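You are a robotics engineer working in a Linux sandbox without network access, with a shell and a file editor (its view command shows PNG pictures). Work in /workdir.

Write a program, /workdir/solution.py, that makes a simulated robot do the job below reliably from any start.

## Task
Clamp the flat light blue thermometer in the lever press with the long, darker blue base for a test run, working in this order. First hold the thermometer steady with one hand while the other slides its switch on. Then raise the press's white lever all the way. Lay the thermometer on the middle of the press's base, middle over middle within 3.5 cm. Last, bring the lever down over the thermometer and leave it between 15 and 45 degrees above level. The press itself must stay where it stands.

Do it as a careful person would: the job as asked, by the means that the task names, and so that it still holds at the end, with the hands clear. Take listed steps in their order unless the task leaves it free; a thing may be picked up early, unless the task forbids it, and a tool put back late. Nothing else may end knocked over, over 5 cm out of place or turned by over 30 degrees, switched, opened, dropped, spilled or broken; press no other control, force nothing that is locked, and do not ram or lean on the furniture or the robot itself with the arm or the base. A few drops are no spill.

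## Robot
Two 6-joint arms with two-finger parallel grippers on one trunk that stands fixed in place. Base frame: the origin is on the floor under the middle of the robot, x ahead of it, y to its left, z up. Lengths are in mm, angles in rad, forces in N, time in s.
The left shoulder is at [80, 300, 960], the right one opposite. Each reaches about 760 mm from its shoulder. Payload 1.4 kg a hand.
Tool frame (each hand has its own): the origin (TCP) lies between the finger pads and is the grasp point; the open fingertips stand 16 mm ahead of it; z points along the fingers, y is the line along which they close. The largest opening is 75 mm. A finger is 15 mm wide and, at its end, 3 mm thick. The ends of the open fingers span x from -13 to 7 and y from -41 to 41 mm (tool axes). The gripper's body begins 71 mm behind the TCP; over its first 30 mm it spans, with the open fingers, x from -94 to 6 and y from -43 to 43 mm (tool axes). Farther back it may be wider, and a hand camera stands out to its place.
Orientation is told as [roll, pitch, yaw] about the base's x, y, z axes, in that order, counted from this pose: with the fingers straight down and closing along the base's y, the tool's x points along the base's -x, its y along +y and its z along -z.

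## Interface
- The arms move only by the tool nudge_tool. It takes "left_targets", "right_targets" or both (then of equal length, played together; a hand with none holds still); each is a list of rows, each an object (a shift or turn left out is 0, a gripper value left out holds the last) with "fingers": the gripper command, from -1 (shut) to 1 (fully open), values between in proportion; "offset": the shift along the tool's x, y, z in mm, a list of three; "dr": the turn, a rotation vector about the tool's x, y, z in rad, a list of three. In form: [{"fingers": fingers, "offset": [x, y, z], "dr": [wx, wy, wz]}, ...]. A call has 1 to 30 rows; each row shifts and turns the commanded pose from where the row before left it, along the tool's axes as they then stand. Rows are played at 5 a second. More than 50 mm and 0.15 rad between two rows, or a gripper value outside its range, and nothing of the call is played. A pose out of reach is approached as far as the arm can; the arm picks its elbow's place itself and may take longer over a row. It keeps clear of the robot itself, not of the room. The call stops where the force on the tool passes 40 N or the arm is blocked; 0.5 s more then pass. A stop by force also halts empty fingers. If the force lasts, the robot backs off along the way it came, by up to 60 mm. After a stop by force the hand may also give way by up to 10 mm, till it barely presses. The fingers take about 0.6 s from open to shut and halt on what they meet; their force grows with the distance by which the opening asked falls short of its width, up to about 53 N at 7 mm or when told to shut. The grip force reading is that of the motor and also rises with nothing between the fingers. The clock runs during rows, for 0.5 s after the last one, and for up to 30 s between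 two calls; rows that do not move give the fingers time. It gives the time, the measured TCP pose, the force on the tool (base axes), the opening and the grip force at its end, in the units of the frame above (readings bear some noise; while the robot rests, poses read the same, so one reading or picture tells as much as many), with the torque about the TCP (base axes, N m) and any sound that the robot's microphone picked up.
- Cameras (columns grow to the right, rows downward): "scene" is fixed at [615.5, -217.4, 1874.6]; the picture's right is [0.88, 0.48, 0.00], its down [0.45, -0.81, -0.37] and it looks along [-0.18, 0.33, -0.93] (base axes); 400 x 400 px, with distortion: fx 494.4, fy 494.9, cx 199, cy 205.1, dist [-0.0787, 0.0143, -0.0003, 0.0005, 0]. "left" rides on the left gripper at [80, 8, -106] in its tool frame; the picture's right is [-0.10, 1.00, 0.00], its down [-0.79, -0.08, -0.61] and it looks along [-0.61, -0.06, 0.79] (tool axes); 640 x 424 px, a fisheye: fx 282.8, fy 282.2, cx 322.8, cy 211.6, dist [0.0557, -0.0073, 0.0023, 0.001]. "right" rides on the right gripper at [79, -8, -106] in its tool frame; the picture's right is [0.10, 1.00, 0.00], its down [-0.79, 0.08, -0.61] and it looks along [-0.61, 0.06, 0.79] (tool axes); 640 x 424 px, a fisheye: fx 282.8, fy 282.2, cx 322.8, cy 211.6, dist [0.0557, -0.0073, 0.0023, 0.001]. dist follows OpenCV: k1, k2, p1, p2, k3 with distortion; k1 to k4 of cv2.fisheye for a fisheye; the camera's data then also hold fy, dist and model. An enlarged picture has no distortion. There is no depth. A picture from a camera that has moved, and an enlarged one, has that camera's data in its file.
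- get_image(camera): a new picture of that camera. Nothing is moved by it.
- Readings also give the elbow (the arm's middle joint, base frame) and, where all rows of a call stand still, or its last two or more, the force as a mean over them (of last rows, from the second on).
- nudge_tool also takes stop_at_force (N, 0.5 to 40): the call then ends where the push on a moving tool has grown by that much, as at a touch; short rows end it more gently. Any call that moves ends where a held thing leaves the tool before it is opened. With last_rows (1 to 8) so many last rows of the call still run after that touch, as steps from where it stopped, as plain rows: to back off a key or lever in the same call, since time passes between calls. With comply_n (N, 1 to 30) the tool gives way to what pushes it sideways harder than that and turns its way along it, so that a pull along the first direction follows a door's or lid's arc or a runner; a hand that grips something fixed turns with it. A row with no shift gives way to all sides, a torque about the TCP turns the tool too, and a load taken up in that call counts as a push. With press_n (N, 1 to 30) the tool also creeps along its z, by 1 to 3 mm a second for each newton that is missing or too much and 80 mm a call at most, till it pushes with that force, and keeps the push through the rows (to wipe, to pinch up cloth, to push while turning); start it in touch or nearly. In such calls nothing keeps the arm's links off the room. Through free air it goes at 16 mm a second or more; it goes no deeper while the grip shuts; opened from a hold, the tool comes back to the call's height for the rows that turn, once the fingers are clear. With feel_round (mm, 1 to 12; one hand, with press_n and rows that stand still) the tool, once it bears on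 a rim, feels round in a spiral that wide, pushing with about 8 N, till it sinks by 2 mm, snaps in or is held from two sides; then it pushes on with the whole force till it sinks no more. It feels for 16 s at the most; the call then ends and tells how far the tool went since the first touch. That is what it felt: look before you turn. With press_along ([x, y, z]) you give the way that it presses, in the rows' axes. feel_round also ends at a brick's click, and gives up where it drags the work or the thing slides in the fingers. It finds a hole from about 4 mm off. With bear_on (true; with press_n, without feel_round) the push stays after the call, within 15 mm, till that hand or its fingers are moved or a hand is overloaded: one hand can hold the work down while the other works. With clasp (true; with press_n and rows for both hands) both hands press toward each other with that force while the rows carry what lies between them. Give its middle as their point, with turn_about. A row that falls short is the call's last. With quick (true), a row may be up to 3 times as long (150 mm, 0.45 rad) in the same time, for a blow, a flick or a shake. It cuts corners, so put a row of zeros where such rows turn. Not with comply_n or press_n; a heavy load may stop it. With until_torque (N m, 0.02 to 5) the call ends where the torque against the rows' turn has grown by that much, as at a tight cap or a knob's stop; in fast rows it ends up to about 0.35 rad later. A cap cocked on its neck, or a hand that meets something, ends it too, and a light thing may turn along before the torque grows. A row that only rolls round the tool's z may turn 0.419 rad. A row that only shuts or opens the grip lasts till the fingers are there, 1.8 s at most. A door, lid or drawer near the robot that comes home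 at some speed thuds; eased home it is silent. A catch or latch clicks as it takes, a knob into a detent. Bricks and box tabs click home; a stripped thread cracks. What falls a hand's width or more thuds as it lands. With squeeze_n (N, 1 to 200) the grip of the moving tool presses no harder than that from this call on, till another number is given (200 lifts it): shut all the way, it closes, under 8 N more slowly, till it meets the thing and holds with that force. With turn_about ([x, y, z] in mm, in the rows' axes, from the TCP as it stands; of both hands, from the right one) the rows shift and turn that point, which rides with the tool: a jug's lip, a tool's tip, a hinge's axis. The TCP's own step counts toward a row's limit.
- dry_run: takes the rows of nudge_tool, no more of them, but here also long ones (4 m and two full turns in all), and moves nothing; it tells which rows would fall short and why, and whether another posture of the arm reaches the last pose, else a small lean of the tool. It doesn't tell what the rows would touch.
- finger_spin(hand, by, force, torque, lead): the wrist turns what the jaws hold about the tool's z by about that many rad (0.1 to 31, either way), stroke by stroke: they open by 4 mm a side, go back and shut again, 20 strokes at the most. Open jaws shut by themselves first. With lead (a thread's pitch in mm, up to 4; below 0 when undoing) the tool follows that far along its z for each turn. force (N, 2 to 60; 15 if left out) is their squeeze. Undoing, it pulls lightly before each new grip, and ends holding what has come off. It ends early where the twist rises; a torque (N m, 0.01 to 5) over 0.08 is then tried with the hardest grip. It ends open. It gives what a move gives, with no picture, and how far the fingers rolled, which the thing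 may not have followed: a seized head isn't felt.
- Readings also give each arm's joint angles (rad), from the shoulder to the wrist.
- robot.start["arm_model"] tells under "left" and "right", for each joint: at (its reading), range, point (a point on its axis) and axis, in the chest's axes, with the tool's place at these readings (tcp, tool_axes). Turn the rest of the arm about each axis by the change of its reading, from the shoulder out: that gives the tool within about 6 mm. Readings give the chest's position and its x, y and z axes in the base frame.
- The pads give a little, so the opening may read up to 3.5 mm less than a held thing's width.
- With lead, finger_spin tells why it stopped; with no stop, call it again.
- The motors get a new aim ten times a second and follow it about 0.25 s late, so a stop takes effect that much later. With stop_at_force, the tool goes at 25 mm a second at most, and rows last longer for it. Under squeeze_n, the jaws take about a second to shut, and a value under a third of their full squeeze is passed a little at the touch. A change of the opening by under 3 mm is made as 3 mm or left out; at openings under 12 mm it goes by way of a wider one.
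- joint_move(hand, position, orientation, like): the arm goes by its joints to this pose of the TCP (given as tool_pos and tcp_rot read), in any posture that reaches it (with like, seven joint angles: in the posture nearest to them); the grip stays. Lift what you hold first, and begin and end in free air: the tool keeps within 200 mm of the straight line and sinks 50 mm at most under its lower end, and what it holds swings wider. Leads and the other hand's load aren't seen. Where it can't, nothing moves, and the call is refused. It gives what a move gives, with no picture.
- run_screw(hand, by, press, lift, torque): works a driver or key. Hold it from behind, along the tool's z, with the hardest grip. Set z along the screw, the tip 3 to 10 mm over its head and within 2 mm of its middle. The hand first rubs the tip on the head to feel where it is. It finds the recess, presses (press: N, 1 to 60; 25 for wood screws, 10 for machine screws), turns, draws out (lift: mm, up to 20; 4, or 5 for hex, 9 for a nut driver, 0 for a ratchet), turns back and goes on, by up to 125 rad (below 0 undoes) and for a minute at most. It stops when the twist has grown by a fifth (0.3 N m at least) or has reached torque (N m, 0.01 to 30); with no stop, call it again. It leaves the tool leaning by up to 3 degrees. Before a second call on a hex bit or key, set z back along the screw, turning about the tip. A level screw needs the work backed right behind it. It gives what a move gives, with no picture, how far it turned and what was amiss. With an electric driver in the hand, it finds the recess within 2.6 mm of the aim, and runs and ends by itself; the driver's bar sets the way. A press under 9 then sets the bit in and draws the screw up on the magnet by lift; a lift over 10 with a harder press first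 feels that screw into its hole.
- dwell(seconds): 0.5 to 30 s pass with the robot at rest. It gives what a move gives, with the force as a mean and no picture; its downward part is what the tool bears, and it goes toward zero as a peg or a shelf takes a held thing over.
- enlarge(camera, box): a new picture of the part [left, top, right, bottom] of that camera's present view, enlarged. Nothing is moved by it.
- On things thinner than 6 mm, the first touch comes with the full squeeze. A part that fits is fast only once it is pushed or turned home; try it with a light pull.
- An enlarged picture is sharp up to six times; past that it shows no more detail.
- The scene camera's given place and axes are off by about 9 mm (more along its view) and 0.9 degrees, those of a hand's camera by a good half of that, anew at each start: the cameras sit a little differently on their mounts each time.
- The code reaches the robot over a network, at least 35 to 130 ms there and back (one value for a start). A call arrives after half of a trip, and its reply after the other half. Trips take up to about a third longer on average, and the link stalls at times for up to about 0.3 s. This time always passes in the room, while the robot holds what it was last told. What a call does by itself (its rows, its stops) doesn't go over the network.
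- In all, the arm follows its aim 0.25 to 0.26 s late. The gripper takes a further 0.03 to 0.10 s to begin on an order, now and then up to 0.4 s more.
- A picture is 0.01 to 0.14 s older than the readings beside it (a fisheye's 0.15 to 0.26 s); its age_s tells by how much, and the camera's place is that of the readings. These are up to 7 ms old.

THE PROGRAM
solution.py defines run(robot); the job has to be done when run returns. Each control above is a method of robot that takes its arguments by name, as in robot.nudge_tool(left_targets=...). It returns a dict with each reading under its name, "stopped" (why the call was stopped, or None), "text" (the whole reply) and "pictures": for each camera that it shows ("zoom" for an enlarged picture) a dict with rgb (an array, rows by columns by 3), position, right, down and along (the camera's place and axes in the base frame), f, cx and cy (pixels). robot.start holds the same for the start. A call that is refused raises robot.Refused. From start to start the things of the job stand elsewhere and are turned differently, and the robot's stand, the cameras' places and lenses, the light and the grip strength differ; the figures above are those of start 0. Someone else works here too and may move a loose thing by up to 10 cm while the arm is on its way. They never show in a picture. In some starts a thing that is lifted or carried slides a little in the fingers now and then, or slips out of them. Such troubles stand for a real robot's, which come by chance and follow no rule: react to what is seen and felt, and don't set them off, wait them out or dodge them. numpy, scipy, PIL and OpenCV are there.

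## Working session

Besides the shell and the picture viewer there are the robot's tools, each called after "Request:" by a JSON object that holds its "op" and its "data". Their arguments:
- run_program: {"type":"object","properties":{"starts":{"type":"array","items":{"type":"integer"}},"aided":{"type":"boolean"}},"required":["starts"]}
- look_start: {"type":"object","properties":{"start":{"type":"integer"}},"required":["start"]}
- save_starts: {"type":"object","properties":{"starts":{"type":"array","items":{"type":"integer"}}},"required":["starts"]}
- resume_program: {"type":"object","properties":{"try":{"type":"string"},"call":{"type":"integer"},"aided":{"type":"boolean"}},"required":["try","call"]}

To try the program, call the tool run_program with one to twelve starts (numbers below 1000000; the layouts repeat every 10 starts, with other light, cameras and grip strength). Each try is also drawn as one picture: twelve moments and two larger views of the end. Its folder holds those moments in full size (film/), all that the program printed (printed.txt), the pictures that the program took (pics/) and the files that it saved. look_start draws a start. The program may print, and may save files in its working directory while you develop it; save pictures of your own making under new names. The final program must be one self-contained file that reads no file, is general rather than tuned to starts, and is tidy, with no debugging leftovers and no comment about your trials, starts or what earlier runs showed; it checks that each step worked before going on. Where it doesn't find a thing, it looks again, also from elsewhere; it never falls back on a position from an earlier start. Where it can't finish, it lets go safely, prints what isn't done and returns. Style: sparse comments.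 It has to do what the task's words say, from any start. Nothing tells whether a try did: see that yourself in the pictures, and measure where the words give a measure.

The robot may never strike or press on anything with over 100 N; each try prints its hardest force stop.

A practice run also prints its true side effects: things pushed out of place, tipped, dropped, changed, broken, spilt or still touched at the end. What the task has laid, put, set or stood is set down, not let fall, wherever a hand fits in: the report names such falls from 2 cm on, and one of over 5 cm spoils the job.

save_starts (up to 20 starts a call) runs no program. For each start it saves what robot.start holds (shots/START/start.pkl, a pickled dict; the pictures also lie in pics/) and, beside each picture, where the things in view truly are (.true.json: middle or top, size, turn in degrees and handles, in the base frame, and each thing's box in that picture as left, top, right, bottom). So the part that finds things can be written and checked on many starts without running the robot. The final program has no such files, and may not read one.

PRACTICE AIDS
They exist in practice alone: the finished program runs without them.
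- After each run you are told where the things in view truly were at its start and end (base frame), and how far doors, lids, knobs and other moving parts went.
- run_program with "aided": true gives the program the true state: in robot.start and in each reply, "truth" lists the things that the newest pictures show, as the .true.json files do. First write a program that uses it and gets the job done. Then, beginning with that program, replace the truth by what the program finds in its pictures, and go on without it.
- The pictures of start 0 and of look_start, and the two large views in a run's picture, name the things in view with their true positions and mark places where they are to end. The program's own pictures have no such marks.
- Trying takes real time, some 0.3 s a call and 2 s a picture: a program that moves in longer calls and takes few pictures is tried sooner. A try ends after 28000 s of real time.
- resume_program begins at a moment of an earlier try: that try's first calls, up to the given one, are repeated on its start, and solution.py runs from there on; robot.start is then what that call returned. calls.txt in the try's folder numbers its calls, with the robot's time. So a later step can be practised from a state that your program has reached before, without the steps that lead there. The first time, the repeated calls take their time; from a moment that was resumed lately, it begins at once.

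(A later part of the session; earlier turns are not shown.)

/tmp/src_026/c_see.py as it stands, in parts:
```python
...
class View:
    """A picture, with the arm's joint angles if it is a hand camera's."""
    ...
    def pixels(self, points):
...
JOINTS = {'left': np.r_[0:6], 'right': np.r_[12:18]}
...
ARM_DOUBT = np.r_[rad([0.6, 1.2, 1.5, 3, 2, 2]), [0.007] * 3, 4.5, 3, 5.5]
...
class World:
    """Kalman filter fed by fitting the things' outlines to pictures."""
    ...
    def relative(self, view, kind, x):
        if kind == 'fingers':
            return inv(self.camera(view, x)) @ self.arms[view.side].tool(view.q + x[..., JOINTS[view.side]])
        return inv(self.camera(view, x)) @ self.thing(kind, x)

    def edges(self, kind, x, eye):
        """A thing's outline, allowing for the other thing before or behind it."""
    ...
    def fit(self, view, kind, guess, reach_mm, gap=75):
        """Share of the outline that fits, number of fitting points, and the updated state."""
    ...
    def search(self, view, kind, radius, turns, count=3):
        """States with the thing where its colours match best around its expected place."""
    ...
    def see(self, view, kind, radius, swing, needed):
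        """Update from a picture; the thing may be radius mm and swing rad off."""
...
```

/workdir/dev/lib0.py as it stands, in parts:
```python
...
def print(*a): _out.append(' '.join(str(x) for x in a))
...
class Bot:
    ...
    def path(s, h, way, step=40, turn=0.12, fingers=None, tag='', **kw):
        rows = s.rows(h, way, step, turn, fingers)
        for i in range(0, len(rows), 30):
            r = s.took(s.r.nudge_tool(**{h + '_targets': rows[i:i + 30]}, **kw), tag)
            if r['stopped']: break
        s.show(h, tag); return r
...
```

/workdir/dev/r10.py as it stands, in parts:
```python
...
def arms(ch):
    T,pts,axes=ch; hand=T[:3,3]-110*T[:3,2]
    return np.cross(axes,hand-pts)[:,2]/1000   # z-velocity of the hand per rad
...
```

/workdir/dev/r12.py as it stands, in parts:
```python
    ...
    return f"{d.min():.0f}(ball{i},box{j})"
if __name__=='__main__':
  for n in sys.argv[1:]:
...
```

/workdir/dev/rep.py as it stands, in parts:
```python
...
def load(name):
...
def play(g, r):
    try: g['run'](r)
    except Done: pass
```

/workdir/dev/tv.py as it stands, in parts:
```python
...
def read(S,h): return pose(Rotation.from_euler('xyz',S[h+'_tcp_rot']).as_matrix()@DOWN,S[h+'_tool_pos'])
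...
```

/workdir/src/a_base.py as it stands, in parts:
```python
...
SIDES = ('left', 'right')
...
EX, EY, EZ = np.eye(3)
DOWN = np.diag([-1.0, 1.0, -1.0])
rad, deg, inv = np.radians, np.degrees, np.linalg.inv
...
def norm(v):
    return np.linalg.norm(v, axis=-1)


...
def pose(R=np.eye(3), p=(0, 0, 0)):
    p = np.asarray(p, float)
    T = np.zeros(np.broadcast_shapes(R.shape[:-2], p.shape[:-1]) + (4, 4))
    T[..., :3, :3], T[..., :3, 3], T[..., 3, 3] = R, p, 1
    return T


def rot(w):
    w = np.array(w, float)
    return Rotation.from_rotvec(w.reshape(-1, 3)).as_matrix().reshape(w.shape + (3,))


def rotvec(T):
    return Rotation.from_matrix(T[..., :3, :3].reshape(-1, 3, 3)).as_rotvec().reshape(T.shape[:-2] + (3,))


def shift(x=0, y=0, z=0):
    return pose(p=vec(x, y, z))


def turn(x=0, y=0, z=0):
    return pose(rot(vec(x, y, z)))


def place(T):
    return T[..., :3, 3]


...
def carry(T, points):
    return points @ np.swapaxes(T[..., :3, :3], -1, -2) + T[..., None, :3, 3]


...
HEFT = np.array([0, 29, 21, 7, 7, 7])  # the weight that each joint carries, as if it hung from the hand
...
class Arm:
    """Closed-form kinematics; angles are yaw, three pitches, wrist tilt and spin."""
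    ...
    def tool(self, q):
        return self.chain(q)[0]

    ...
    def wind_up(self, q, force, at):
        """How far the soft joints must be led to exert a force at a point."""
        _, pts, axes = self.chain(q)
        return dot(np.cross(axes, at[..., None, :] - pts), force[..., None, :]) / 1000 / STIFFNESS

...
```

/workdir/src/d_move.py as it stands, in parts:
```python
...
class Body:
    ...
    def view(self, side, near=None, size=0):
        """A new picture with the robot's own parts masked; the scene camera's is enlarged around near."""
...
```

```bash
cd /workdir; cut -c1-250 runs/027_start221/out.txt | head -120; cat dev/rep.py dev/mos.py
```

```text
  see 0 left finge True (0.9, 70) 
  see 0 right finge True (0.92, 72) 
  see 5 scene press True (0.99, 154) moved [ 2.3 -0.5 -0. ] [-0.  -0.1 -1.2] at [577.6 187.9 884.6] -65.2 j-0.0
  see 5 scene press True (1.0, 155) moved [ 2.3 -0.5 -0.1] [-0.  -0.1 -1.2] at [577.7 187.9 884.6] -65.2 j-0.0
  see 5 scene press True (0.99, 153) moved [-0.  0. -0.] [-0.  0.  0.] at [577.8 188.  884.6] -65.2 j-0.0
  see 7 scene therm True (0.88, 116) moved [-0.2 -0.9 -0.9] [ 0.1 -0.  -1. ] at [540.4 -92.9 883.6] -1.0 j0.0
  see 7 scene therm True (0.88, 116) moved [-0.2 -0.9 -0.9] [ 0.1 -0.  -1. ] at [540.4 -92.9 883.6] -1.0 j0.0
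  see 10 left press True (0.95, 161) moved [-6.6 -2.3 -8.4] [-0.   0.9 -0.7] at [574.2 186.9 879.9] -65.8 j0.0
  see 10 left press True (0.92, 156) moved [-6.6 -2.3 -8.4] [-0.1  1.  -0.6] at [575.8 187.7 879.7] -65.1 j0.0
  see 10 left press True (0.95, 161) moved [-0.  0.  0.] [ 0. -0. -0.] at [575.5 187.8 879.5] -65.1 j0.0
  see 13 right press True (0.94, 144) moved [-3.9  0.8 -3.2] [-2.7  2.4 -1.4] at [589.6 189.4 881.3] -66.3 j0.1
  see 13 right press True (0.9, 138) moved [-3.8  1.3 -3.1] [-1.7  2.4 -1.4] at [578.2 191.1 879.7] -64.9 j0.1
  see 13 right press True (0.92, 140) moved [-0.  -0.2 -0.1] [-0.4  0.   0. ] at [578.9 192.2 880.5] -64.8 j0.1
  see 15 scene therm True (0.87, 115) moved [ 0.2  0.  -0.4] [ 0.  -0.1  0. ] at [543.3 -87.2 880.4] -0.6 j0.1
  see 15 scene therm True (0.9, 119) moved [ 0.2  0.  -0.4] [ 0.1 -0.1  0. ] at [543.3 -87.2 880.3] -0.7 j0.1
SURVEY |T th 540 -86 891 y-90 t0 sw0.0 pr 572 193 910 y-64 t0 L-0.0
LEG right (8,0,18 p-30 r0-) [ 503.1 -231.   880.4] -80.0
  see 18 right therm True (0.94, 124) moved [ 3.4 -1.4 -1. ] [-0.1 -0.2  0.8] at [545.8 -88.9 879.8] 0.2 j0.1
  see 18 right therm True (0.89, 118) moved [ 3.3 -1.4 -0.9] [-0.1 -0.3  0.7] at [544.9 -89.3 880.6] -0.2 j0.1
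  see 20 right therm True (0.85, 112) moved [ 0.7 -3.7 -1.6] [-0.2  0.3 -0.1] at [546.8 -92.3 880.9] -0.2 j0.1
  see 20 right therm True (0.83, 109) moved [ 0.7 -3.7 -1.5] [-0.3  0.2 -0.1] at [544.8 -89.7 880.8] -0.2 j0.1
  see 25 right therm False (0.55, 63) moved [ 0. -0.  0.] [-0. -0. -0.] at [544.8 -89.7 880.9] -0.2 j0.1
  straddle right [-0.7  0.6  0.9] 
  grasp 43.5 |T th 540 -87 891 y-90 t0 sw0.0 pr 572 193 910 y-64 t0 L-0.0
  see 28 right therm True (0.6, 52) moved [ 0.  -0.3 -0.4] [-0.1  0.9 -0.3] at [ 502.3 -231.5  895.4] -80.3 j0.1
  see 28 right therm True (0.57, 49) moved [ 0.  -0.3 -0.3] [-0.1  0.9 -0.3] at [ 502.3 -231.5  895.4] -80.3 j0.1
  hover 43.5 (8,0,18 p-30 r0-) |T th 499 -227 905 y-171 t2 sw0.0 pr 572 193 910 y-64 t0 L-0.0
  see 33 right therm True (0.88, 116) moved [ 0.9 -0.5  1.5] [-0.5 -1.  -0.2] at [ 505.6 -231.1  880.8] -80.2 j0.1
  see 33 right therm True (0.89, 117) moved [ 1.2 -0.6  1.5] [-0.9 -1.5 -0.2] at [ 502.8 -234.2  882.2] -80.1 j0.1
  down [ 1.1 -0.6  1.3] |T th 500 -229 891 y-171 t0 sw0.0 pr 572 193 910 y-64 t0 L-0.0
SWITCH right (34,-2,23 p30 r9-) (-44,-12,29 p-48 r17-)
  see 36 right therm True (0.93, 123) moved [-7.1 -0.2 -2.1] [-1.7  0.3 -0.2] at [ 507.  -228.4  880.7] -80.0 j0.1
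  see 36 right therm True (0.89, 117) moved [-6.9 -0.4 -2.9] [-1.3  1.2 -0.2] at [ 511.5 -229.8  879.4] -80.1 j0.1
  see 38 right therm True (0.92, 121) moved [-3.   0.7  2.6] [0.  0.1 0.3] at [ 511.9 -227.1  877.8] -79.7 j0.1
  see 38 right therm True (0.93, 123) moved [-3.1  0.7  0.9] [0.1 0.4 0.3] at [ 511.6 -229.4  879.3] -80.0 j0.1
  see 42 right therm True (0.9, 119) moved [ 0.3 -1.2  1.3] [0.1 0.1 0.2] at [ 510.3 -230.1  877.6] -79.8 j0.1
  see 42 right therm True (0.93, 123) moved [ 0.4 -1.2 -0.3] [-0.1 -0.   0.1] at [ 511.3 -229.6  879.9] -80.0 j0.1
  straddle right [0.7 1.4 0.7] 
  grasp 45.6 |T th 501 -228 891 y-171 t0 sw0.0 pr 572 193 910 y-64 t0 L-0.0
  see 46 left therm True (0.66, 57) moved [ 5.1 -2.7  4.1] [ 0.3 -0.2 -0.6] at [ 508.5 -235.4  877.3] -80.8 j0.1
  see 46 left therm True (0.69, 57) moved [ 3.7 -2.7  2.7] [ 0.   0.2 -0.2] at [ 510.4 -229.8  880.9] -79.9 j0.1
  see 48 left therm True (0.6, 49) moved [ 0.6 -1.3  3.8] [0.5 0.  0.1] at [ 508.2 -231.3  877.6] -79.9 j0.1
  see 48 left therm True (0.59, 48) moved [ 0.3 -1.6  0.9] [ 0.2  0.1 -0.1] at [ 510.4 -229.3  881.1] -79.9 j0.1
  see 53 left therm True (0.76, 47) moved [ 1.6 -0.1  2.4] [ 0.5  0.  -0. ] at [ 509.6 -230.9  877.9] -79.9 j0.1
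  see 53 left therm True (0.77, 48) moved [ 0.5 -0.2 -0.5] [ 0.3  0.  -0.1] at [ 510.6 -229.1  881.2] -79.8 j0.1
  straddle left [-0.1 -0.1  0.8] 
  touch 41.6 |T th 500 -228 891 y-171 t0 sw0.1 pr 572 193 910 y-64 t0 L-0.0
  pinch 24 25.9 |T th 503 -228 892 y-171 t2 sw13.0 pr 572 193 910 y-64 t0 L-0.0
  see 62 scene therm True (0.9, 119) moved [-0.2  0.6 -0.1] [ 0.1 -0.  -1.2] at [ 511.  -228.7  878.1] -81.0 j0.1
  see 62 scene therm True (0.91, 120) moved [-0.6  0.1 -1.8] [-0.   0.2 -0.9] at [ 510.4 -228.4  880. ] -80.6 j0.1
  display 0.98 |T th 502 -228 891 y-171 t0 sw13.0 pr 572 193 910 y-64 t0 L-0.0
STROKE 0.12 [30r l22 h12 a3.9 s21 W12- sl25] [50r l14 h10 a3.4 s32 W12- sl40] [80l l12 h18 a3.7 s21 W24+ sl0] gz [ 0.7  0.2 -0.7] hz [-0.2  0.8 -0.6]
  see 65 right press False (0.25, 37) moved [-0. -0.  0.] [ 0. -0.  0.] at [578.5 194.1 878.2] -63.9 j0.1
  see 67 right press False (0.27, 34) moved [0. 0. 0.] [-0.  0. -0.] at [578.5 194.1 878.2] -63.9 j0.1
  approach right False
FAILED the holding hand did not see the press |T th 502 -228 891 y-171 t0 sw13.0 pr 572 193 910 y-64 t0 L-0.0
  see 70 scene press True (1.0, 154) moved [ 0.2 -0.3  0.1] [ 0.  -0.   0.2] at [578.4 193.8 878.3] -63.7 j0.1
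  see 70 scene press True (0.99, 153) moved [ 0.2 -0.3  0.1] [ 0.  -0.   0.2] at [578.4 193.8 878.3] -63.7 j0.1
  see 70 scene press True (0.98, 151) moved [ 0.  -0.   0.1] [-0. -0. -0.] at [578.4 193.8 878.4] -63.8 j0.0
  see 71 scene therm True (0.96, 125) moved [ 0.4  0.6 -0.1] [ 0.  -0.  -0.4] at [ 511.  -228.6  878.4] -81.0 j0.1
  see 71 scene therm False (0.85, 111) moved [ 0.  0. -0.] [-0. -0.  0.] at [ 510.4 -228.3  880. ] -80.7 j0.0
STROKE 0.05 [30r l22 h12 a4.2 s2 W12- sl40] [50r l15 h10 a5.3 s37 W12- sl40] [80l l12 h18 a4.2 s43 W24+ sl0] gz [ 0.7  0.2 -0.7] hz [ 0.   0.9 -0.5]
  see 73 right press False (0.32, 38) moved [-0. -0.  0.] [-0. -0. -0.] at [578.4 193.8 878.4] -63.8 j0.1
  see 75 right press True (0.49, 49) moved [11.3 -0.2 -3.2] [-0.4  0.7 -1.7] at [579.6 195.  877.5] -63.6 j0.1
  approach right True
  miss [-0.5  3.2 11.3] [-0.3 -0.1  0.8  3.4  0.4 -0.6]
FAILED the right hand did not get to the press |T th 502 -228 891 y-171 t0 sw13.0 pr 575 194 910 y-66 t0 L-0.0
  see 85 scene press True (0.99, 153) moved [-0.   2.9  0.1] [ 0.   0.  -1.4] at [582.2 196.3 877.6] -65.0 j0.1
  see 85 scene press False (0.0, 0) moved [0. 0. 0.] [-0.  0.  0.] at [579.6 195.  877.5] -63.6 j0.1
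  see 85 scene press True (0.98, 152) moved [ 0.  -0.   0.1] [ 0. -0. -0.] at [582.2 196.3 877.6] -65.0 j0.1
  see 86 scene therm True (0.95, 124) moved [0. 0. 0.] [ 0. -0.  0.] at [ 513.  -227.3  877.6] -80.9 j0.1
  see 86 scene therm True (0.96, 125) moved [0. 0. 0.] [ 0. -0.  0.] at [ 513.  -227.3  877.6] -80.9 j0.1
STROKE 0.06 [30r l20 h12 a5.5 s16 W12- sl25] [50r l16 h10 a5.1 s31 W12- sl40] [80l l11 h20 a3.9 s38 W26+ sl0] gz [ 0.7  0.4 -0.6] hz [ 0.   0.9 -0.5]
  see 88 right press False (0.23, 35) moved [ 0.  0. -0.] [ 0. -0.  0.] at [582.2 196.3 877.6] -65.0 j0.1
  see 90 right press False (0.41, 56) moved [ 0.  0. -0.] [-0.  0.  0.] at [582.2 196.3 877.6] -65.0 j0.1
  approach right False
FAILED the holding hand did not see the press |T th 502 -228 891 y-171 t0 sw13.0 pr 575 194 910 y-66 t0 L-0.0
  see 93 scene press True (0.98, 152) moved [ 0.1 -0.1  0.1] [-0.  -0.   0.1] at [582.2 196.2 877.6] -64.9 j0.1
  see 93 scene press True (0.98, 152) moved [ 0.1 -0.1  0.1] [-0. -0.  0.] at [582.2 196.2 877.6] -64.9 j0.1
  see 93 scene press True (0.98, 152) moved [ 0. -0.  0.] [-0. -0. -0.] at [582.2 196.2 877.7] -64.9 j0.0
  see 94 scene therm True (0.98, 128) moved [-0. -0. -0.] [ 0. -0. -0.] at [ 513.  -227.3  877.6] -80.9 j0.0
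  see 94 scene therm True (0.98, 127) moved [ 0. -0. -0.] [ 0. -0. -0.] at [ 513.  -227.3  877.6] -80.9 j0.0
STROKE 0.05 [30r l20 h12 a7.3 s19 W12- sl25] [50r l16 h10 a5.6 s31 W12- sl40] [80l l11 h20 a2.5 s23 W28+ sl0] gz [ 0.7  0.4 -0.6] hz [-0.2  0.8 -0.5]
  see 96 right press False (0.19, 27) moved [0. 0. 0.] [-0. -0. -0.] at [582.2 196.2 877.6] -64.9 j0.0
  see 98 right press False (0.42, 56) moved [ 0.  0. -0.] [ 0. -0. -0.] at [582.2 196.2 877.6] -64.9 j0.0
  approach right False
FAILED the holding hand did not see the press |T th 502 -228 891 y-171 t0 sw13.0 pr 575 194 910 y-66 t0 L-0.0
  see 101 scene press True (0.99, 153) moved [ 0. -0.  0.] [-0.  0.  0.] at [582.2 196.2 877.7] -64.9 j0.0
  see 101 scene press True (0.98, 152) moved [ 0. -0.  0.] [-0.  0.  0.] at [582.2 196.2 877.7] -64.9 j0.0
  see 101 scene press True (0.98, 152) moved [ 0. -0.  0.] [-0. -0. -0.] at [582.2 196.1 877.7] -64.9 j0.0
  see 102 scene therm True (0.94, 122) moved [-0.  0. -0.] [ 0. -0.  0.] at [ 513.  -227.2  877.7] -80.9 j0.0
  see 102 scene therm True (0.94, 122) moved [ 0.  0. -0.] [ 0. -0. -0.] at [ 513.  -227.3  877.7] -80.9 j0.0
STROKE 0.05 [30r l18 h12 a4.7 s5 W12- sl25] [50r l12 h10 a4.0 s37 W12- sl40] [80l l11 h20 a3.5 s25 W28+ sl0] gz [ 0.5  0.4 -0.8] hz [ 0.   0.9 -0.5]
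  see 104 right press False (0.24, 38) moved [ 0.  0. -0.] [-0. -0.  0.] at [582.2 196.2 877.7] -64.9 j0.0
  see 106 right press False (0.38, 53) moved [0. 0. 0.] [ 0. -0.  0.] at [582.2 196.2 877.7] -64.9 j0.0
  approach right False
FAILED the holding hand did not see the press |T th 502 -228 891 y-171 t0 sw13.0 pr 575 194 910 y-66 t0 L-0.0
  see 109 scene press True (0.97, 151) moved [-0. -0.  0.] [-0. -0. -0.] at [582.2 196.2 877.7] -64.9 j0.0
  see 109 scene press True (0.97, 151) moved [-0. -0.  0.] [-0. -0. -0.] at [582.2 196.2 877.7] -64.9 j0.0
  see 109 scene press True (0.97, 151) moved [ 0. -0.  0.] [-0. -0. -0.] at [582.2 196.2 877.7] -64.9 j0.0
  see 110 scene therm True (0.92, 120) moved [-0.  0. -0.] [ 0. -0.  0.] at [ 513.  -227.2  877.7] -80.9 j0.0
  see 110 scene therm True (0.9, 117) moved [ 0.  0. -0.] [ 0. -0.  0.] at [ 513.  -227.3  877.7] -80.9 j0.0
STROKE 0.04 [40r l17 h12 a9.0 s0 W12- sl40] [80l l9 h18 a3.7 s34 W24+ sl0] gz [ 0.7  0.4 -0.6] hz [ 0.   0.9 -0.5]
  see 112 right press False (0.26, 36) moved [0. 0. 0.] [-0. -0. -0.] at [582.2 196.2 877.7] -64.9 j0.0
  see 114 right press True (0.45, 54) moved [-2.6  4.8 -1.1] [0.  0.7 0.7] at [583.4 196.7 875.8] -65.0 j0.0
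  approach right True
  miss [-2.1  4.9 12.5] [-0.3  3.6  0.5  4.4  0.9 -0.7]
FAILED the right hand did not get to the press |T th 502 -228 891 y-171 t0 sw13.0 pr 578 196 910 y-67 t0 L-0.0
  see 124 scene press True (0.96, 154) moved [-0.3  3.1  0. ] [-0.  -0.  -1.5] at [586.1 198.3 875.8] -66.5 j0.0
  see 124 scene press False (0.0, 0) moved [-0.  0.  0.] [-0.  0. -0.] at [583.4 196.7 875.8] -65.0 j0.0
  see 124 scene press True (0.96, 154) moved [ 0. -0.  0.] [-0. -0. -0.] at [586.1 198.3 875.8] -66.5 j0.0
  see 125 scene therm True (0.95, 123) moved [-0. -0. -0.] [ 0. -0.  0.] at [ 513.5 -226.8  875.8] -80.9 j0.0
  see 125 scene therm True (0.95, 124) moved [ 0.  0. -0.] [ 0. -0.  0.] at [ 513.5 -226.8  875.8] -81.0 j0.0
STROKE 0.03 [30r l18 h12 a4.9 s5 W12- sl25] [50r l15 h10 a6.9 s26 W12- sl40] [80l l10 h20 a4.3 s38 W26+ sl0] gz [ 0.5  0.4 -0.8] hz [ 0.   0.9 -0.5]
  see 127 right press False (0.25, 39) moved [ 0.  0. -0.] [-0. -0. -0.] at [586.1 198.3 875.8] -66.5 j0.0
  see 129 right press False (0.44, 59) moved [0. 0. 0.] [-0. -0. -0.] at [586.1 198.3 875.8] -66.5 j0.0
  approach right False
FAILED the holding hand did not see the press |T th 502 -228 891 y-171 t0 sw13.0 pr 578 196 910 y-67 t0 L-0.0
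  see 132 scene press True (0.96, 153) moved [-0.  -0.1  0. ] [-0.  0.  0.] at [586.1 198.3 875.8] -66.5 j0.0
  see 132 scene press True (0.96, 153) moved [-0.  -0.1  0. ] [-0.  0.  0.] at [586.1 198.3 875.8] -66.5 j0.0
"""Deterministic replay of a run's log with its own solution.py:  from rep import load"""
import pickle, glob, numpy as np
class Done(BaseException): pass
def load(name):
    d = glob.glob(f'/workdir/runs/{name}')[0]
    g = {}
    exec(open(d + '/solution.py').read().split('# ---- dev hooks')[0], g)
    L = [e for e in pickle.load(open(d + '/log.pkl', 'rb')) if e[0] != 'see']
    TR = {t['name']: t for t in L[0][2].get('truth') or []}
    class Rep:
        start = L[0][2]; i = 0; log = L; truth = TR
        class Refused(Exception): pass
        def __getattr__(s, k):
            def f(**kw):
                s.i += 1
                if s.i >= len(L): raise Done
                assert L[s.i][0] == k, (s.i, k)
                for t in L[s.i][2].get('truth') or []: TR[t['name']] = t
                return L[s.i][2]
            return f
    for k in ('say', 'truth', 'show', 'rel', 'step', 'flush'): g[k] = lambda *a: ''
    np.set_printoptions(precision=1, suppress=True, linewidth=220)
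    return g, Rep()
def play(g, r):
    try: g['run'](r)
    except Done: pass
import sys, glob, pickle, cv2, numpy as np
# mos.py RUNPREFIX cams [indices]
run = sorted(glob.glob(f'/workdir/runs/{sys.argv[1]}*'))[-1]
fs = [f for f in sorted(glob.glob(run + '/pics/*.png'))[3:] if any(c in f.split('/')[-1] for c in sys.argv[2].split(','))]
print(len(fs), [f.split('/')[-1][:-4] for f in fs])
if len(sys.argv) > 3: fs = [fs[int(i)] for i in sys.argv[3].split(',')]
ims = []
for f in fs:
    im = cv2.imread(f); s = 400 / im.shape[0]; im = cv2.resize(im, None, fx=s, fy=s, interpolation=cv2.INTER_AREA)
    cv2.putText(im, f.split('/')[-1][:-4], (5, 20), 0, .6, (0, 255, 255), 2); ims.append(im)
rows = [[]]
for im in ims:
    if sum(i.shape[1] for i in rows[-1]) + im.shape[1] > 1620: rows.append([])
    rows[-1].append(im)
rows = [np.hstack(r) for r in rows]; W = max(r.shape[1] for r in rows)
cv2.imwrite('/tmp/a.png', np.vstack([np.pad(r, ((0, 0), (0, W - r.shape[1]), (0, 0))) for r in rows]))
```

```bash
cd /workdir; cat > dev/vo.py <<'E'
"""outline overlay at see calls:  vo.py RUN call,call  (replays the run); saves /tmp/vo_RUN.pkl"""
import sys,pickle,os
sys.path.insert(0,'/workdir/dev')
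from rep import *
import cv2, copy
n=sys.argv[1]; want=list(map(int,sys.argv[2].split(',')))
g,r=load(n); W=g['World']; see=W.see; S={}
def spy(s,view,kind,*a):
    x0,P0=s.x.copy(),s.P.copy(); ok=see(s,view,kind,*a)
    if r.i in want:
        pic=list(r.log[r.i][2]['pictures'].values())[0]
        S[r.i]=dict(x0=x0,P0=P0,x1=s.x.copy(),kind=kind,a=a,ok=ok,side=view.side,q=view.q,clear=view.clear,pic=pic,switch=s.switch,truth=copy.deepcopy(r.truth))
        if r.i==max(want): raise Done
    return ok
W.see=spy; play(g,r); pickle.dump((S,r.start),open(f'/tmp/vo_{n}.pkl','wb'))
E
cat > dev/vo2.py <<'E'
import sys,pickle,glob,cv2,numpy as np
g={}
for k in ('say',): g[k]=lambda *a:''
exec(''.join(open(f).read() for f in sorted(glob.glob('/workdir/src/[a-g]_*.py'))),g); globals().update(g)
np.set_printoptions(precision=2,suppress=True,linewidth=200)
def setup(n):
    S,start=pickle.load(open(f'/tmp/vo_{n}.pkl','rb')); arms={s:Arm(start,s) for s in SIDES}; out={}
    for i,e in S.items():
        w=World(arms,880); w.x,w.P,w.switch=e['x0'].copy(),e['P0'].copy(),e['switch']
        v=View(e['pic'],e['side'],arms.get(e['side']),e['q']); v.clear=e['clear']; out[i]=w,v,e
    return out
def draw(w,v,e,xs,cols=((0,0,255),(0,255,0))):
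    im=(255*(np.asarray(e['pic']['rgb'])[...,::-1]/255.)**.7); im*= (0.6+0.4*v.clear)[...,None]; k=800/im.shape[1]
    im=cv2.resize(im.astype('u1'),None,fx=k,fy=k,interpolation=cv2.INTER_CUBIC)
    for x,c in zip(xs,cols):
        M=w.relative(v,e['kind'],x); ed,col,mv=w.edges(e['kind'],x,place(inv(M)))
        for p in v.pixels(carry(M,ed[:,0])): cv2.circle(im,tuple(int(round(t)) for t in (p+.5)*k),1,c,-1)
    return im[:560]
def tile(ims):
    H=max(i.shape[0] for i in ims); ims=[np.pad(i,((0,H-i.shape[0]),(0,0),(0,0))) for i in ims]
    if len(ims)%2: ims.append(0*ims[0])
    cv2.imwrite('/tmp/a.png',np.vstack([np.hstack(ims[i:i+2]) for i in range(0,len(ims),2)]))
if __name__=='__main__':
    tile([draw(w,v,e,[e['x0'],e['x1']] if e['ok'] else [e['x0']]) for w,v,e in setup(sys.argv[1]).values()])
E
export OMP_NUM_THREADS=1; time python dev/vo.py 027_start221 65,67,73,75 && python dev/vo2.py 027_start221
```

```text
real	0m53.440s
user	0m51.757s
sys	0m1.392s
```

View /tmp/a.png

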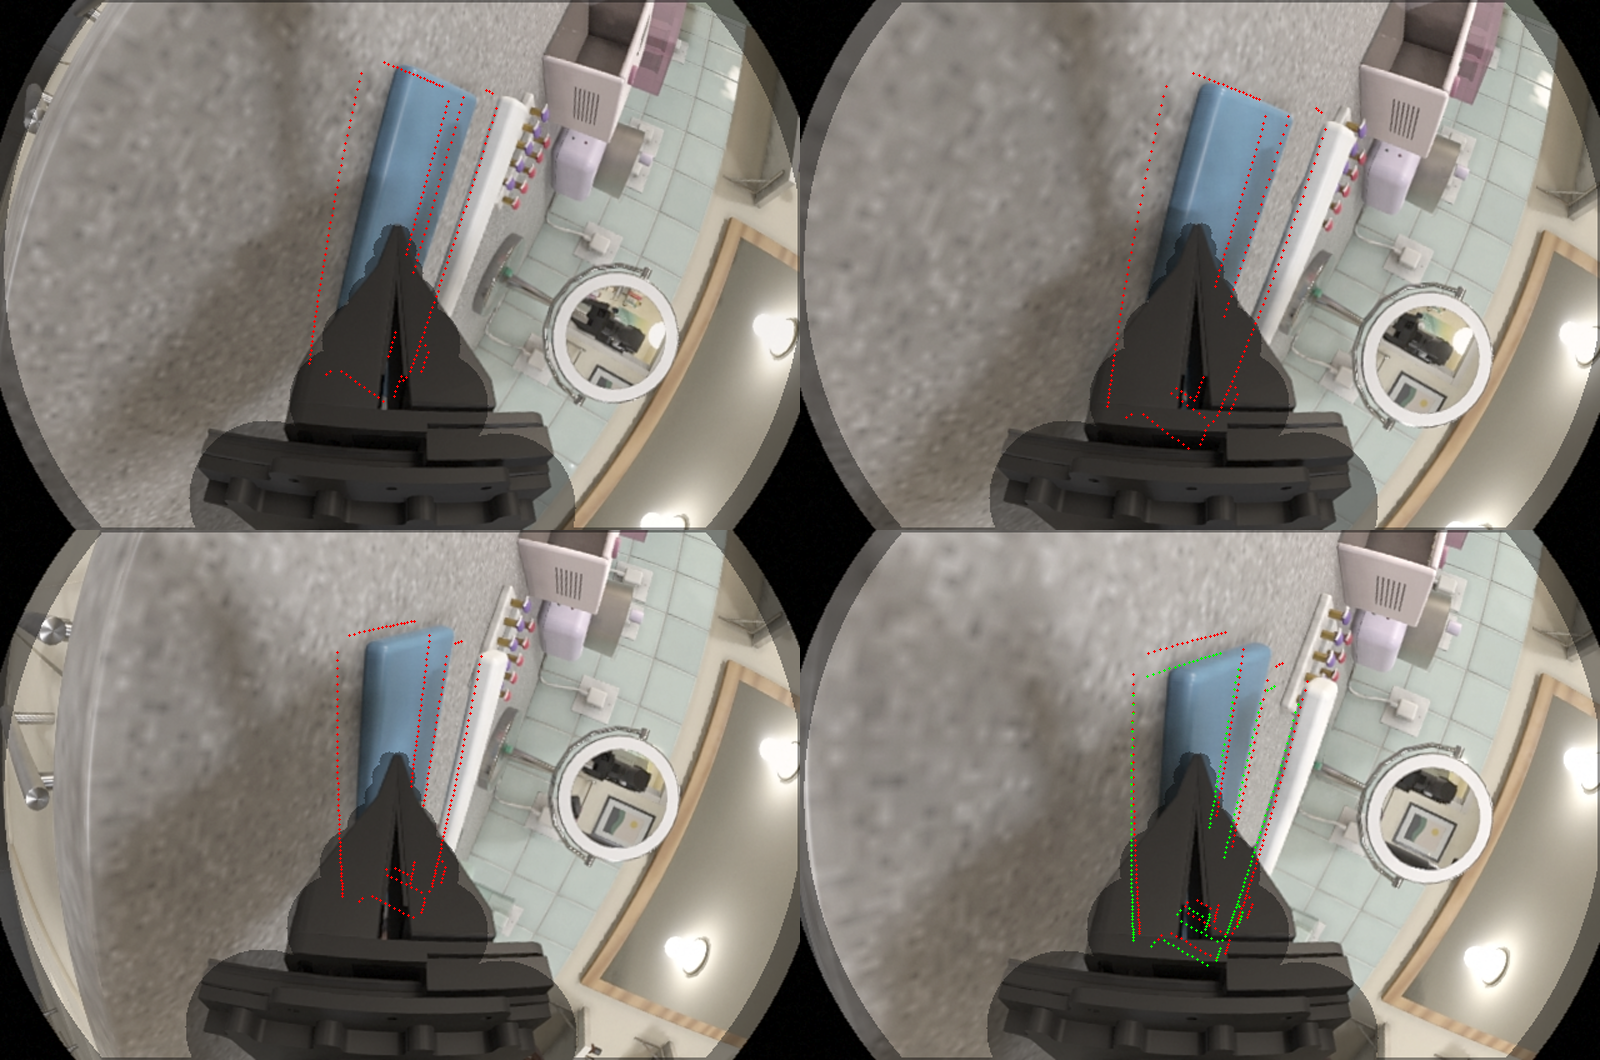

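```bash
cd /workdir; head -40 dev/flex3.py; python - <<'E'
import pickle
L=pickle.load(open('/workdir/runs/027_start221/log.pkl','rb'))
for t in L[0][2]['truth']:
    if 'pill' in t['name'] or 'therm' in t['name']: print(t)
E
grep -c . runs/02[3-7]*/out.txt
```

```text
import pickle
exec(open('/workdir/runs/015_start6/solution.py').read().split('# ---- dev hooks')[0])
np.set_printoptions(precision=1,suppress=True,linewidth=220)
rec,ad=pickle.load(open('/tmp/flex.pkl','rb'))
arms={}
for k in ad: arms[k]=Arm.__new__(Arm); arms[k].__dict__=ad[k]
FL=np.array([.1,.095,.1,.05,.05,.06])
for r in rec:
    if r['i'] not in (22,32,36,42,46,50,54,58,79,88,90,92,94,96,98): continue
    w=World(arms,880); w.x=r['x']; P=w.thing('press'); out=[]; F=np.zeros(3); M=np.zeros(3)
    for s in SIDES:
        lag=r['aim'][s]-r['read'][s]; q=r['read'][s]+w.x[JOINTS[s]]-FL*lag
        T,pts,axes=arms[s].chain(q); at=place(T) if s=='left' else carry(T,fingertip(T)[None])[0]
        J=np.hstack([np.cross(axes,at-pts)/1000,axes]); wr=np.linalg.solve(J,STIFFNESS*lag)
        f,m=wr[:3]@P[:3,:3],wr[3:]@P[:3,:3]; p=carry(inv(P),at[None])[0]
        if s=='left' and r['i'] in (22,79): continue
        F+=f; M+=m+np.cross(p/1000,f); out.append(f'{s[0]} f{f} m{m}')
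        if s=='left':
            d=p-HINGE; L=inv(P)@T; out.append(f'a{deg(np.arctan2(d[2],-d[0])):.1f} r{norm(d[[0,2]]):.1f} y{d[1]:.1f} hinge{(m+np.cross(d/1000,f))[1]:.2f}')
    print(r['i'],*out,'| F',F,'M',M,r['tr']['pill crusher']['yaw'],r['tr']['pill crusher lever']['now'])
r=[r for r in rec if r['i']==88][0]; print(deg(r['read']['left']))
r=[r for r in rec if r['i']==98][0]; print(deg(r['read']['left']))
{'name': 'bath thermometer', 'centre': [540.0, -86.0, 891.0], 'size': [44.0, 110.0, 22.0], 'yaw': -90.0, 'tilt': 0, 'foot_top_z': [880.0, 902.0]}
{'name': 'bath thermometer switch', 'centre': [505.0, -80.0, 907.0], 'handles': [[505.0, -80.0, 909.0]], 'moves': 'slides', 'axis': [0.0, -1.0, 0.0], 'now': 0.0, 'shut_open': [0.0, 13.0]}
{'name': 'pill crusher lever', 'centre': [574.0, 188.0, 926.0], 'handles': [[537.0, 265.0, 930.0]], 'moves': 'turns', 'axis': [0.9, 0.44, 0.0], 'pivot': [609.0, 116.0, 930.0], 'now': -0.0, 'shut_open': [0.0, 80.0]}
{'name': 'pill crusher', 'centre': [572.0, 193.0, 910.0], 'size': [200.0, 80.0, 60.0], 'yaw': -64.0, 'tilt': 0, 'foot_top_z': [880.0, 940.0]}
runs/023_start203/out.txt:74
runs/024_start203/out.txt:110
runs/025_start200/out.txt:152
runs/025_start201/out.txt:126
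runs/025_start202/out.txt:114
runs/025_start205/out.txt:119
runs/025_start208/out.txt:73
runs/026_start200/out.txt:201
runs/026_start201/out.txt:124
runs/026_start202/out.txt:60
runs/026_start210/out.txt:190
runs/026_start211/out.txt:191
runs/026_start212/out.txt:60
runs/026_start215/out.txt:81
runs/026_start221/out.txt:155
runs/027_start200/out.txt:221
runs/027_start201/out.txt:148
runs/027_start210/out.txt:164
runs/027_start216/out.txt:155
runs/027_start221/out.txt:145
runs/027_start222/out.txt:142
```

```bash
cd /workdir; cat > dev/sag.py <<'E'
import sys,re; sys.path.insert(0,'/workdir/dev')
from vo2 import *
from scipy.optimize import least_squares
import os
D=[]
for d in sorted(glob.glob('/workdir/runs/0[12][0-9]_start*')):
    if not os.path.exists(d+'/log.pkl') or int(d.split('/')[-1][:3])<17: continue
    L=pickle.load(open(d+'/log.pkl','rb')); start=L[0][2]
    if not start.get('truth'): continue
    lines=[l for l in open(d+'/out.txt') if l.startswith('  see')]
    arms={s:Arm(start,s) for s in SIDES}; TR={}; st={}; k=0; obs={}; n=0; pic=None
    for e in L:
        if e[0]!='see':
            n+=1; st.update(e[2]); pic=e[2].get('pictures')
            for t in e[2].get('truth') or []: TR[t['name']]=t
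            continue
        if e[1][0]=='step': continue
        l=lines[k]; k+=1; side,kind,ok,M,j=e[1]
        m=re.search(r'\((\d\.\d+), (\d+)\)',l)
        if side=='scene' or not ok or not m or not pic or side not in pic: continue
        share,good=float(m[1]),int(m[2])
        R=Rotation.from_euler('xyz',st[side+'_tcp_rot']).as_matrix()@DOWN; q=arms[side].solve(pose(R,st[side+'_tool_pos']))[0]
        v=View({**pic[side],'rgb':np.zeros((8,8,3))},side,arms[side],q)
        if kind=='fingers': obs[n,side]=(side,kind,q,v.mount,M,None); continue
        if share<0.8 or good<70: continue
        t=TR['pill crusher' if kind=='press' else 'bath thermometer']
        if t['tilt']>0 or kind!='press' and t['centre'][2]!=891: continue
        if np.linalg.norm(st[side+'_ft_force'])>12: continue
        T=shift(*t['centre'][:2],880)@turn(z=rad(t['yaw']+(0 if kind=='press' else 90)))
        if (n,side) not in obs: obs[n,side]=(side,kind,q,v.mount,M,T)
    for s in SIDES:
        o=[v for v in obs.values() if v[0]==s]
        if len(o)>=6: D.append((d.split('/')[-1],s,arms[s],o))
pickle.dump([(a,b,c.__dict__,d) for a,b,c,d in D],open('/tmp/sag.pkl','wb')); print([(a,b[0],len(d)) for a,b,c,d in D])
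E
cat > dev/sag2.py <<'E'
import sys; sys.path.insert(0,'/workdir/dev')
from vo2 import *
from scipy.optimize import least_squares
D=pickle.load(open('/tmp/sag.pkl','rb'))
def mk(d): a=Arm.__new__(Arm); a.__dict__=d; return a
def grav(arm,q): return HEFT*arm.wind_up(q,-EZ,place(arm.tool(q)@shift(z=-110)))
def res(x,c,arm,o):
    out=[]
    for side,kind,q,mount,M,T in o:
        mt=pose(rot(x[6:9])@mount[:3,:3],place(mount)+x[9:12])
        if kind=='fingers': out.append(np.r_[(place(inv(mt))-place(M))/1.0,0,0,0]); continue
        cam=arm.tool(q+x[:6]+c*grav(arm,q))@mt; E=cam@M
        # compare at the point of the thing nearest to the tool
        p=np.clip(place(inv(E)@arm.tool(q)),[-90,-20,10] if kind=='press' else [-30,0,10],[90,20,40] if kind=='press' else [30,0,20])
        out.append(np.r_[carry(E,p[None])[0]-carry(T,p[None])[0],deg(rotvec(E@inv(T)))*1.0])
    return np.array(out)
def solve(c,arm,o):
    f=lambda x:np.r_[(res(x,c,arm,o)/1.5).ravel(),x/ARM_DOUBT]
    x=np.zeros(12)
    for _ in range(2):
        r=f(x); J=np.array([(f(x+1e-4*e)-r)/1e-4 for e in np.eye(12)]).T; w=1/(1+(r/3)**2); x=x-np.linalg.solve(J.T@(w[:,None]*J),J.T@(w*r))
    return x,res(x,c,arm,o)
if __name__=='__main__':
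  for c in ([0]*6,[0,.1,0,0,0,0],[0,.1,.1,0,0,0],[0,.1,.1,.05,.05,.05],[0,.2,.2,.05,.05,.05],[0,.15,.15,.15,.15,.15],[0,.1,.1,.15,.15,.15]):
    R=[];X=[]
    for n,s,ad,o in D:
        x,r=solve(np.array(c),mk(ad),o); R.append(r[[v[1]!='fingers' for v in o]]); X.append(x)
    R=np.vstack(R); print(c,len(R),'rms',np.sqrt((R**2).mean(0)),'p95',np.percentile(np.abs(R),95,axis=0)[:3],'off mean',deg(np.mean(X,0)[:6]),'sd',deg(np.std(X,0)[:6]))
E
export OMP_NUM_THREADS=1; python dev/sag.py; time python dev/sag2.py
```

```text
[('017_start200', 'l', 8), ('017_start201', 'r', 14), ('017_start202', 'l', 14), ('017_start202', 'r', 6), ('017_start203', 'l', 6), ('017_start203', 'r', 9), ('017_start204', 'r', 9), ('017_start207', 'r', 10), ('017_start208', 'r', 7), ('020_start208', 'r', 6), ('026_start200', 'l', 6), ('026_start201', 'l', 7), ('027_start201', 'r', 6), ('027_start216', 'r', 9), ('027_start221', 'r', 7), ('027_start222', 'l', 7), ('027_start222', 'r', 11)]
[0, 0, 0, 0, 0, 0] 125 rms [1.42 1.87 1.31 0.63 1.13 0.52] p95 [2.65 3.94 2.22] off mean [ 0.19 -0.23  0.46 -0.07  0.08 -0.16] sd [0.46 1.28 1.87 2.16 1.61 1.83]
[0, 0.1, 0, 0, 0, 0] 125 rms [1.42 1.87 1.32 0.63 1.11 0.53] p95 [2.68 4.03 2.14] off mean [ 0.22 -1.15  0.49 -0.1   0.14 -0.14] sd [0.46 1.3  1.92 2.18 1.6  1.83]
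[0, 0.1, 0.1, 0, 0, 0] 125 rms [1.43 1.88 1.37 0.62 1.07 0.53] p95 [2.63 4.06 2.39] off mean [ 0.22 -1.24  0.23 -0.21  0.15 -0.15] sd [0.46 1.33 1.95 2.2  1.62 1.83]
[0, 0.1, 0.1, 0.05, 0.05, 0.05] 125 rms [1.44 1.87 1.38 0.62 1.05 0.53] p95 [2.59 3.97 2.39] off mean [ 0.22 -1.26  0.22 -0.24  0.15 -0.15] sd [0.46 1.33 1.96 2.2  1.58 1.82]
[0, 0.2, 0.2, 0.05, 0.05, 0.05] 125 rms [1.49 1.89 1.73 0.61 1.05 0.54] p95 [2.62 4.03 4.2 ] off mean [ 0.25 -2.22 -0.06 -0.34  0.19 -0.14] sd [0.46 1.38 2.03 2.23 1.59 1.82]
[0, 0.15, 0.15, 0.15, 0.15, 0.15] 125 rms [1.53 1.87 1.57 0.62 1.02 0.54] p95 [2.93 3.92 3.68] off mean [ 0.24 -1.79  0.06 -0.34  0.16 -0.15] sd [0.45 1.38 2.02 2.22 1.52 1.81]
[0, 0.1, 0.1, 0.15, 0.15, 0.15] 125 rms [1.5  1.86 1.41 0.62 1.02 0.54] p95 [2.9  3.9  2.47] off mean [ 0.22 -1.32  0.2  -0.29  0.14 -0.16] sd [0.45 1.35 1.98 2.21 1.51 1.82]
real	0m15.263s
user	0m15.148s
sys	0m0.036s
```

```bash
cd /workdir; cat > dev/sag3.py <<'E'
import sys; sys.path.insert(0,'/workdir/dev')
from sag2 import *
n=sys.argv[1]
for nn,s,ad,o in D:
    if nn==n:
        for c in ([0]*6,[0,.1,.1,.05,.05,.05]):
            x,r=solve(np.array(c),mk(ad),o); print(s,deg(x[:6]+c*grav(mk(ad),o[1][2])),deg(x[6:9]),x[9:])
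        for v,rr in zip(o,r): print(v[1][:5],deg(v[2]).round(),rr,deg(grav(mk(ad),v[2])))
for i,(w,v,e) in setup(n).items():
    print(i,deg(v.q).round(),deg(grav(w.arms['right'],v.q)))
    print(deg(w.x[12:18]),deg(w.x[18:21]),w.x[21:24],'sd',deg(np.sqrt(np.diag(w.P))[12:18]), w.x[30:34])
    best=[]
    P0=w.P.copy()
    w.P[JOINTS['right'],JOINTS['right']]+=rad(1.)**2
    for d in (-2,-1,0,1,2):
        g=w.x.copy(); g[13]+=rad(d); sh,good,st=w.fit(v,'press',g,8)
        print(' ',d,round(sh,2),good, None if st is None else (deg(st[0][12:18]-w.x[12:18]), place(w.arms['right'].tool(v.q+st[0][12:18]))-place(w.arms['right'].tool(v.q+w.x[12:18]))))
E
export OMP_NUM_THREADS=1; python dev/sag3.py 027_start221
```

```text
right [ 0.36 -0.83  1.8  -2.05  0.05 -2.56] [-0.4  -0.13 -0.06] [-1.93  1.03  0.29]
right [ 0.38 -1.07  2.43 -2.34  0.22 -2.6 ] [-0.42 -0.04 -0.05] [-1.89  0.9   0.81]
finge [ -0.   8. 105.  68.  -0.  -0.] [ 1.37 -1.52  3.54  0.    0.    0.  ] [ 0.    4.68  2.84 -1.78  0.01 -0.01]
press [40. 42. 46. 47. -0. 90.] [-1.39 -1.39 -1.52  0.2   1.01 -0.59] [ 0.   10.8   5.18  3.7   1.25 -1.25]
therm [25. 46. 40. 68. 11. 25.] [ 2.19 -5.28 -1.11  0.77  0.16  0.1 ] [ 0.    9.66  4.12  0.88  0.26 -0.04]
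therm [13. 44. 42. 97. 29. 96.] [ 1.12 -1.92  1.02 -0.6   0.17  0.86] [ 0.    8.97  3.74 -0.13  0.42  0.01]
therm [-12.  47.  46.  91. -30.  68.] [ 0.96  0.08 -0.4   0.33  1.04  0.43] [ 0.    8.72  3.43 -0.95  2.55 -0.21]
therm [-11.  48.  45.  93. -31.  70.] [ 1.55  2.9   1.02 -0.06  1.6   0.72] [ 0.    8.79  3.41 -1.    2.57 -0.16]
therm [-11.  49.  50.  87. -31.  69.] [0.67 2.21 0.56 0.35 1.43 0.82] [ 0.    8.78  3.37 -1.    2.58 -0.17]
65 [45. 47. 56. 26.  3. 95.] [ 0.   11.31  5.28  4.24  1.02 -1.37]
[ 0.12 -0.51  0.37 -3.03 -0.01 -2.64] [-0.08  0.22 -0.06] [-3.09  2.98  3.87] sd [0.28 0.62 1.02 1.03 0.42 0.46] [878.22 578.5  194.11   5.17]
  -2 0 0 None
  -1 0 0 None
  0 0.28 40 (array([-0.08, -0.22, -0.17,  0.34,  0.63, -1.14]), array([ 1.71, -2.25,  1.65]))
  1 0.78 110 (array([ 0.26,  0.03,  0.95,  0.94,  0.37, -0.7 ]), array([ -5.58,  -2.96, -11.42]))
  2 0.72 99 (array([ 0.26,  1.44,  1.27, -2.31,  0.8 , -1.  ]), array([ -0.19,   0.66, -18.73]))
67 [45. 56. 45. 29.  3. 95.] [ 0.   11.83  5.29  4.17  1.06 -1.36]
[ 0.12 -0.51  0.37 -3.03 -0.01 -2.64] [-0.08  0.22 -0.06] [-3.09  2.98  3.87] sd [0.3  0.65 1.05 1.1  0.51 0.55] [878.22 578.5  194.11   5.17]
  -2 0 0 None
  -1 0 0 None
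  0 0.24 30 (array([ 0.27, -0.05, -0.09,  0.36,  0.6 , -0.76]), array([-1.62,  0.46, -0.73]))
  1 0.78 98 (array([ 0.45,  0.34,  0.52,  0.78,  0.42, -0.4 ]), array([ -5.89,  -0.15, -10.89]))
  2 0.36 43 (array([ 0.49, -0.01,  1.96,  0.93, -0.22, -0.17]), array([-11.39,  -2.3 , -18.02]))
73 [ 53.  48.  60.  17.  23. 107.] [ 0.   11.61  5.45  4.93  0.4  -1.49]
[ 0.13 -0.53  0.39 -3.03 -0.01 -2.63] [-0.08  0.22 -0.06] [-3.09  2.97  3.85] sd [0.32 0.68 1.08 1.17 0.59 0.62] [878.38 578.39 193.78   5.17]
  -2 0 0 None
  -1 0 0 None
  0 0.26 33 (array([ 0.67,  0.04, -0.28,  0.27,  0.38, -1.08]), array([-5.39,  4.27,  0.09]))
  1 0.76 100 (array([ 0.44,  0.36,  0.64,  0.44,  0.47, -0.59]), array([ -5.29,  -0.56, -10.93]))
  2 0.28 39 (array([-0.06,  1.15,  0.34,  0.68, -0.13, -0.25]), array([ -1.93,  -2.88, -18.28]))
75 [ 51.  56.  49.  21.  21. 105.] [ 0.   12.14  5.49  4.88  0.45 -1.48]
[ 0.13 -0.53  0.39 -3.03 -0.01 -2.63] [-0.08  0.22 -0.06] [-3.09  2.97  3.85] sd [0.33 0.71 1.1  1.24 0.67 0.69] [878.38 578.39 193.78   5.17]
  -2 0 0 None
  -1 0 0 None
  0 0.34 37 (array([ 0.47, -0.33, -0.02,  0.31,  0.36, -1.2 ]), array([-4.19,  2.41,  2.23]))
  1 0.76 91 (array([ 0.56,  0.46,  0.5 ,  0.55,  0.47, -0.5 ]), array([ -6.43,   0.7 , -11.53]))
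  2 0.31 36 (array([ 0.08,  0.9 ,  0.92,  0.54,  0.02, -0.26]), array([ -4.08,  -3.57, -19.85]))
```

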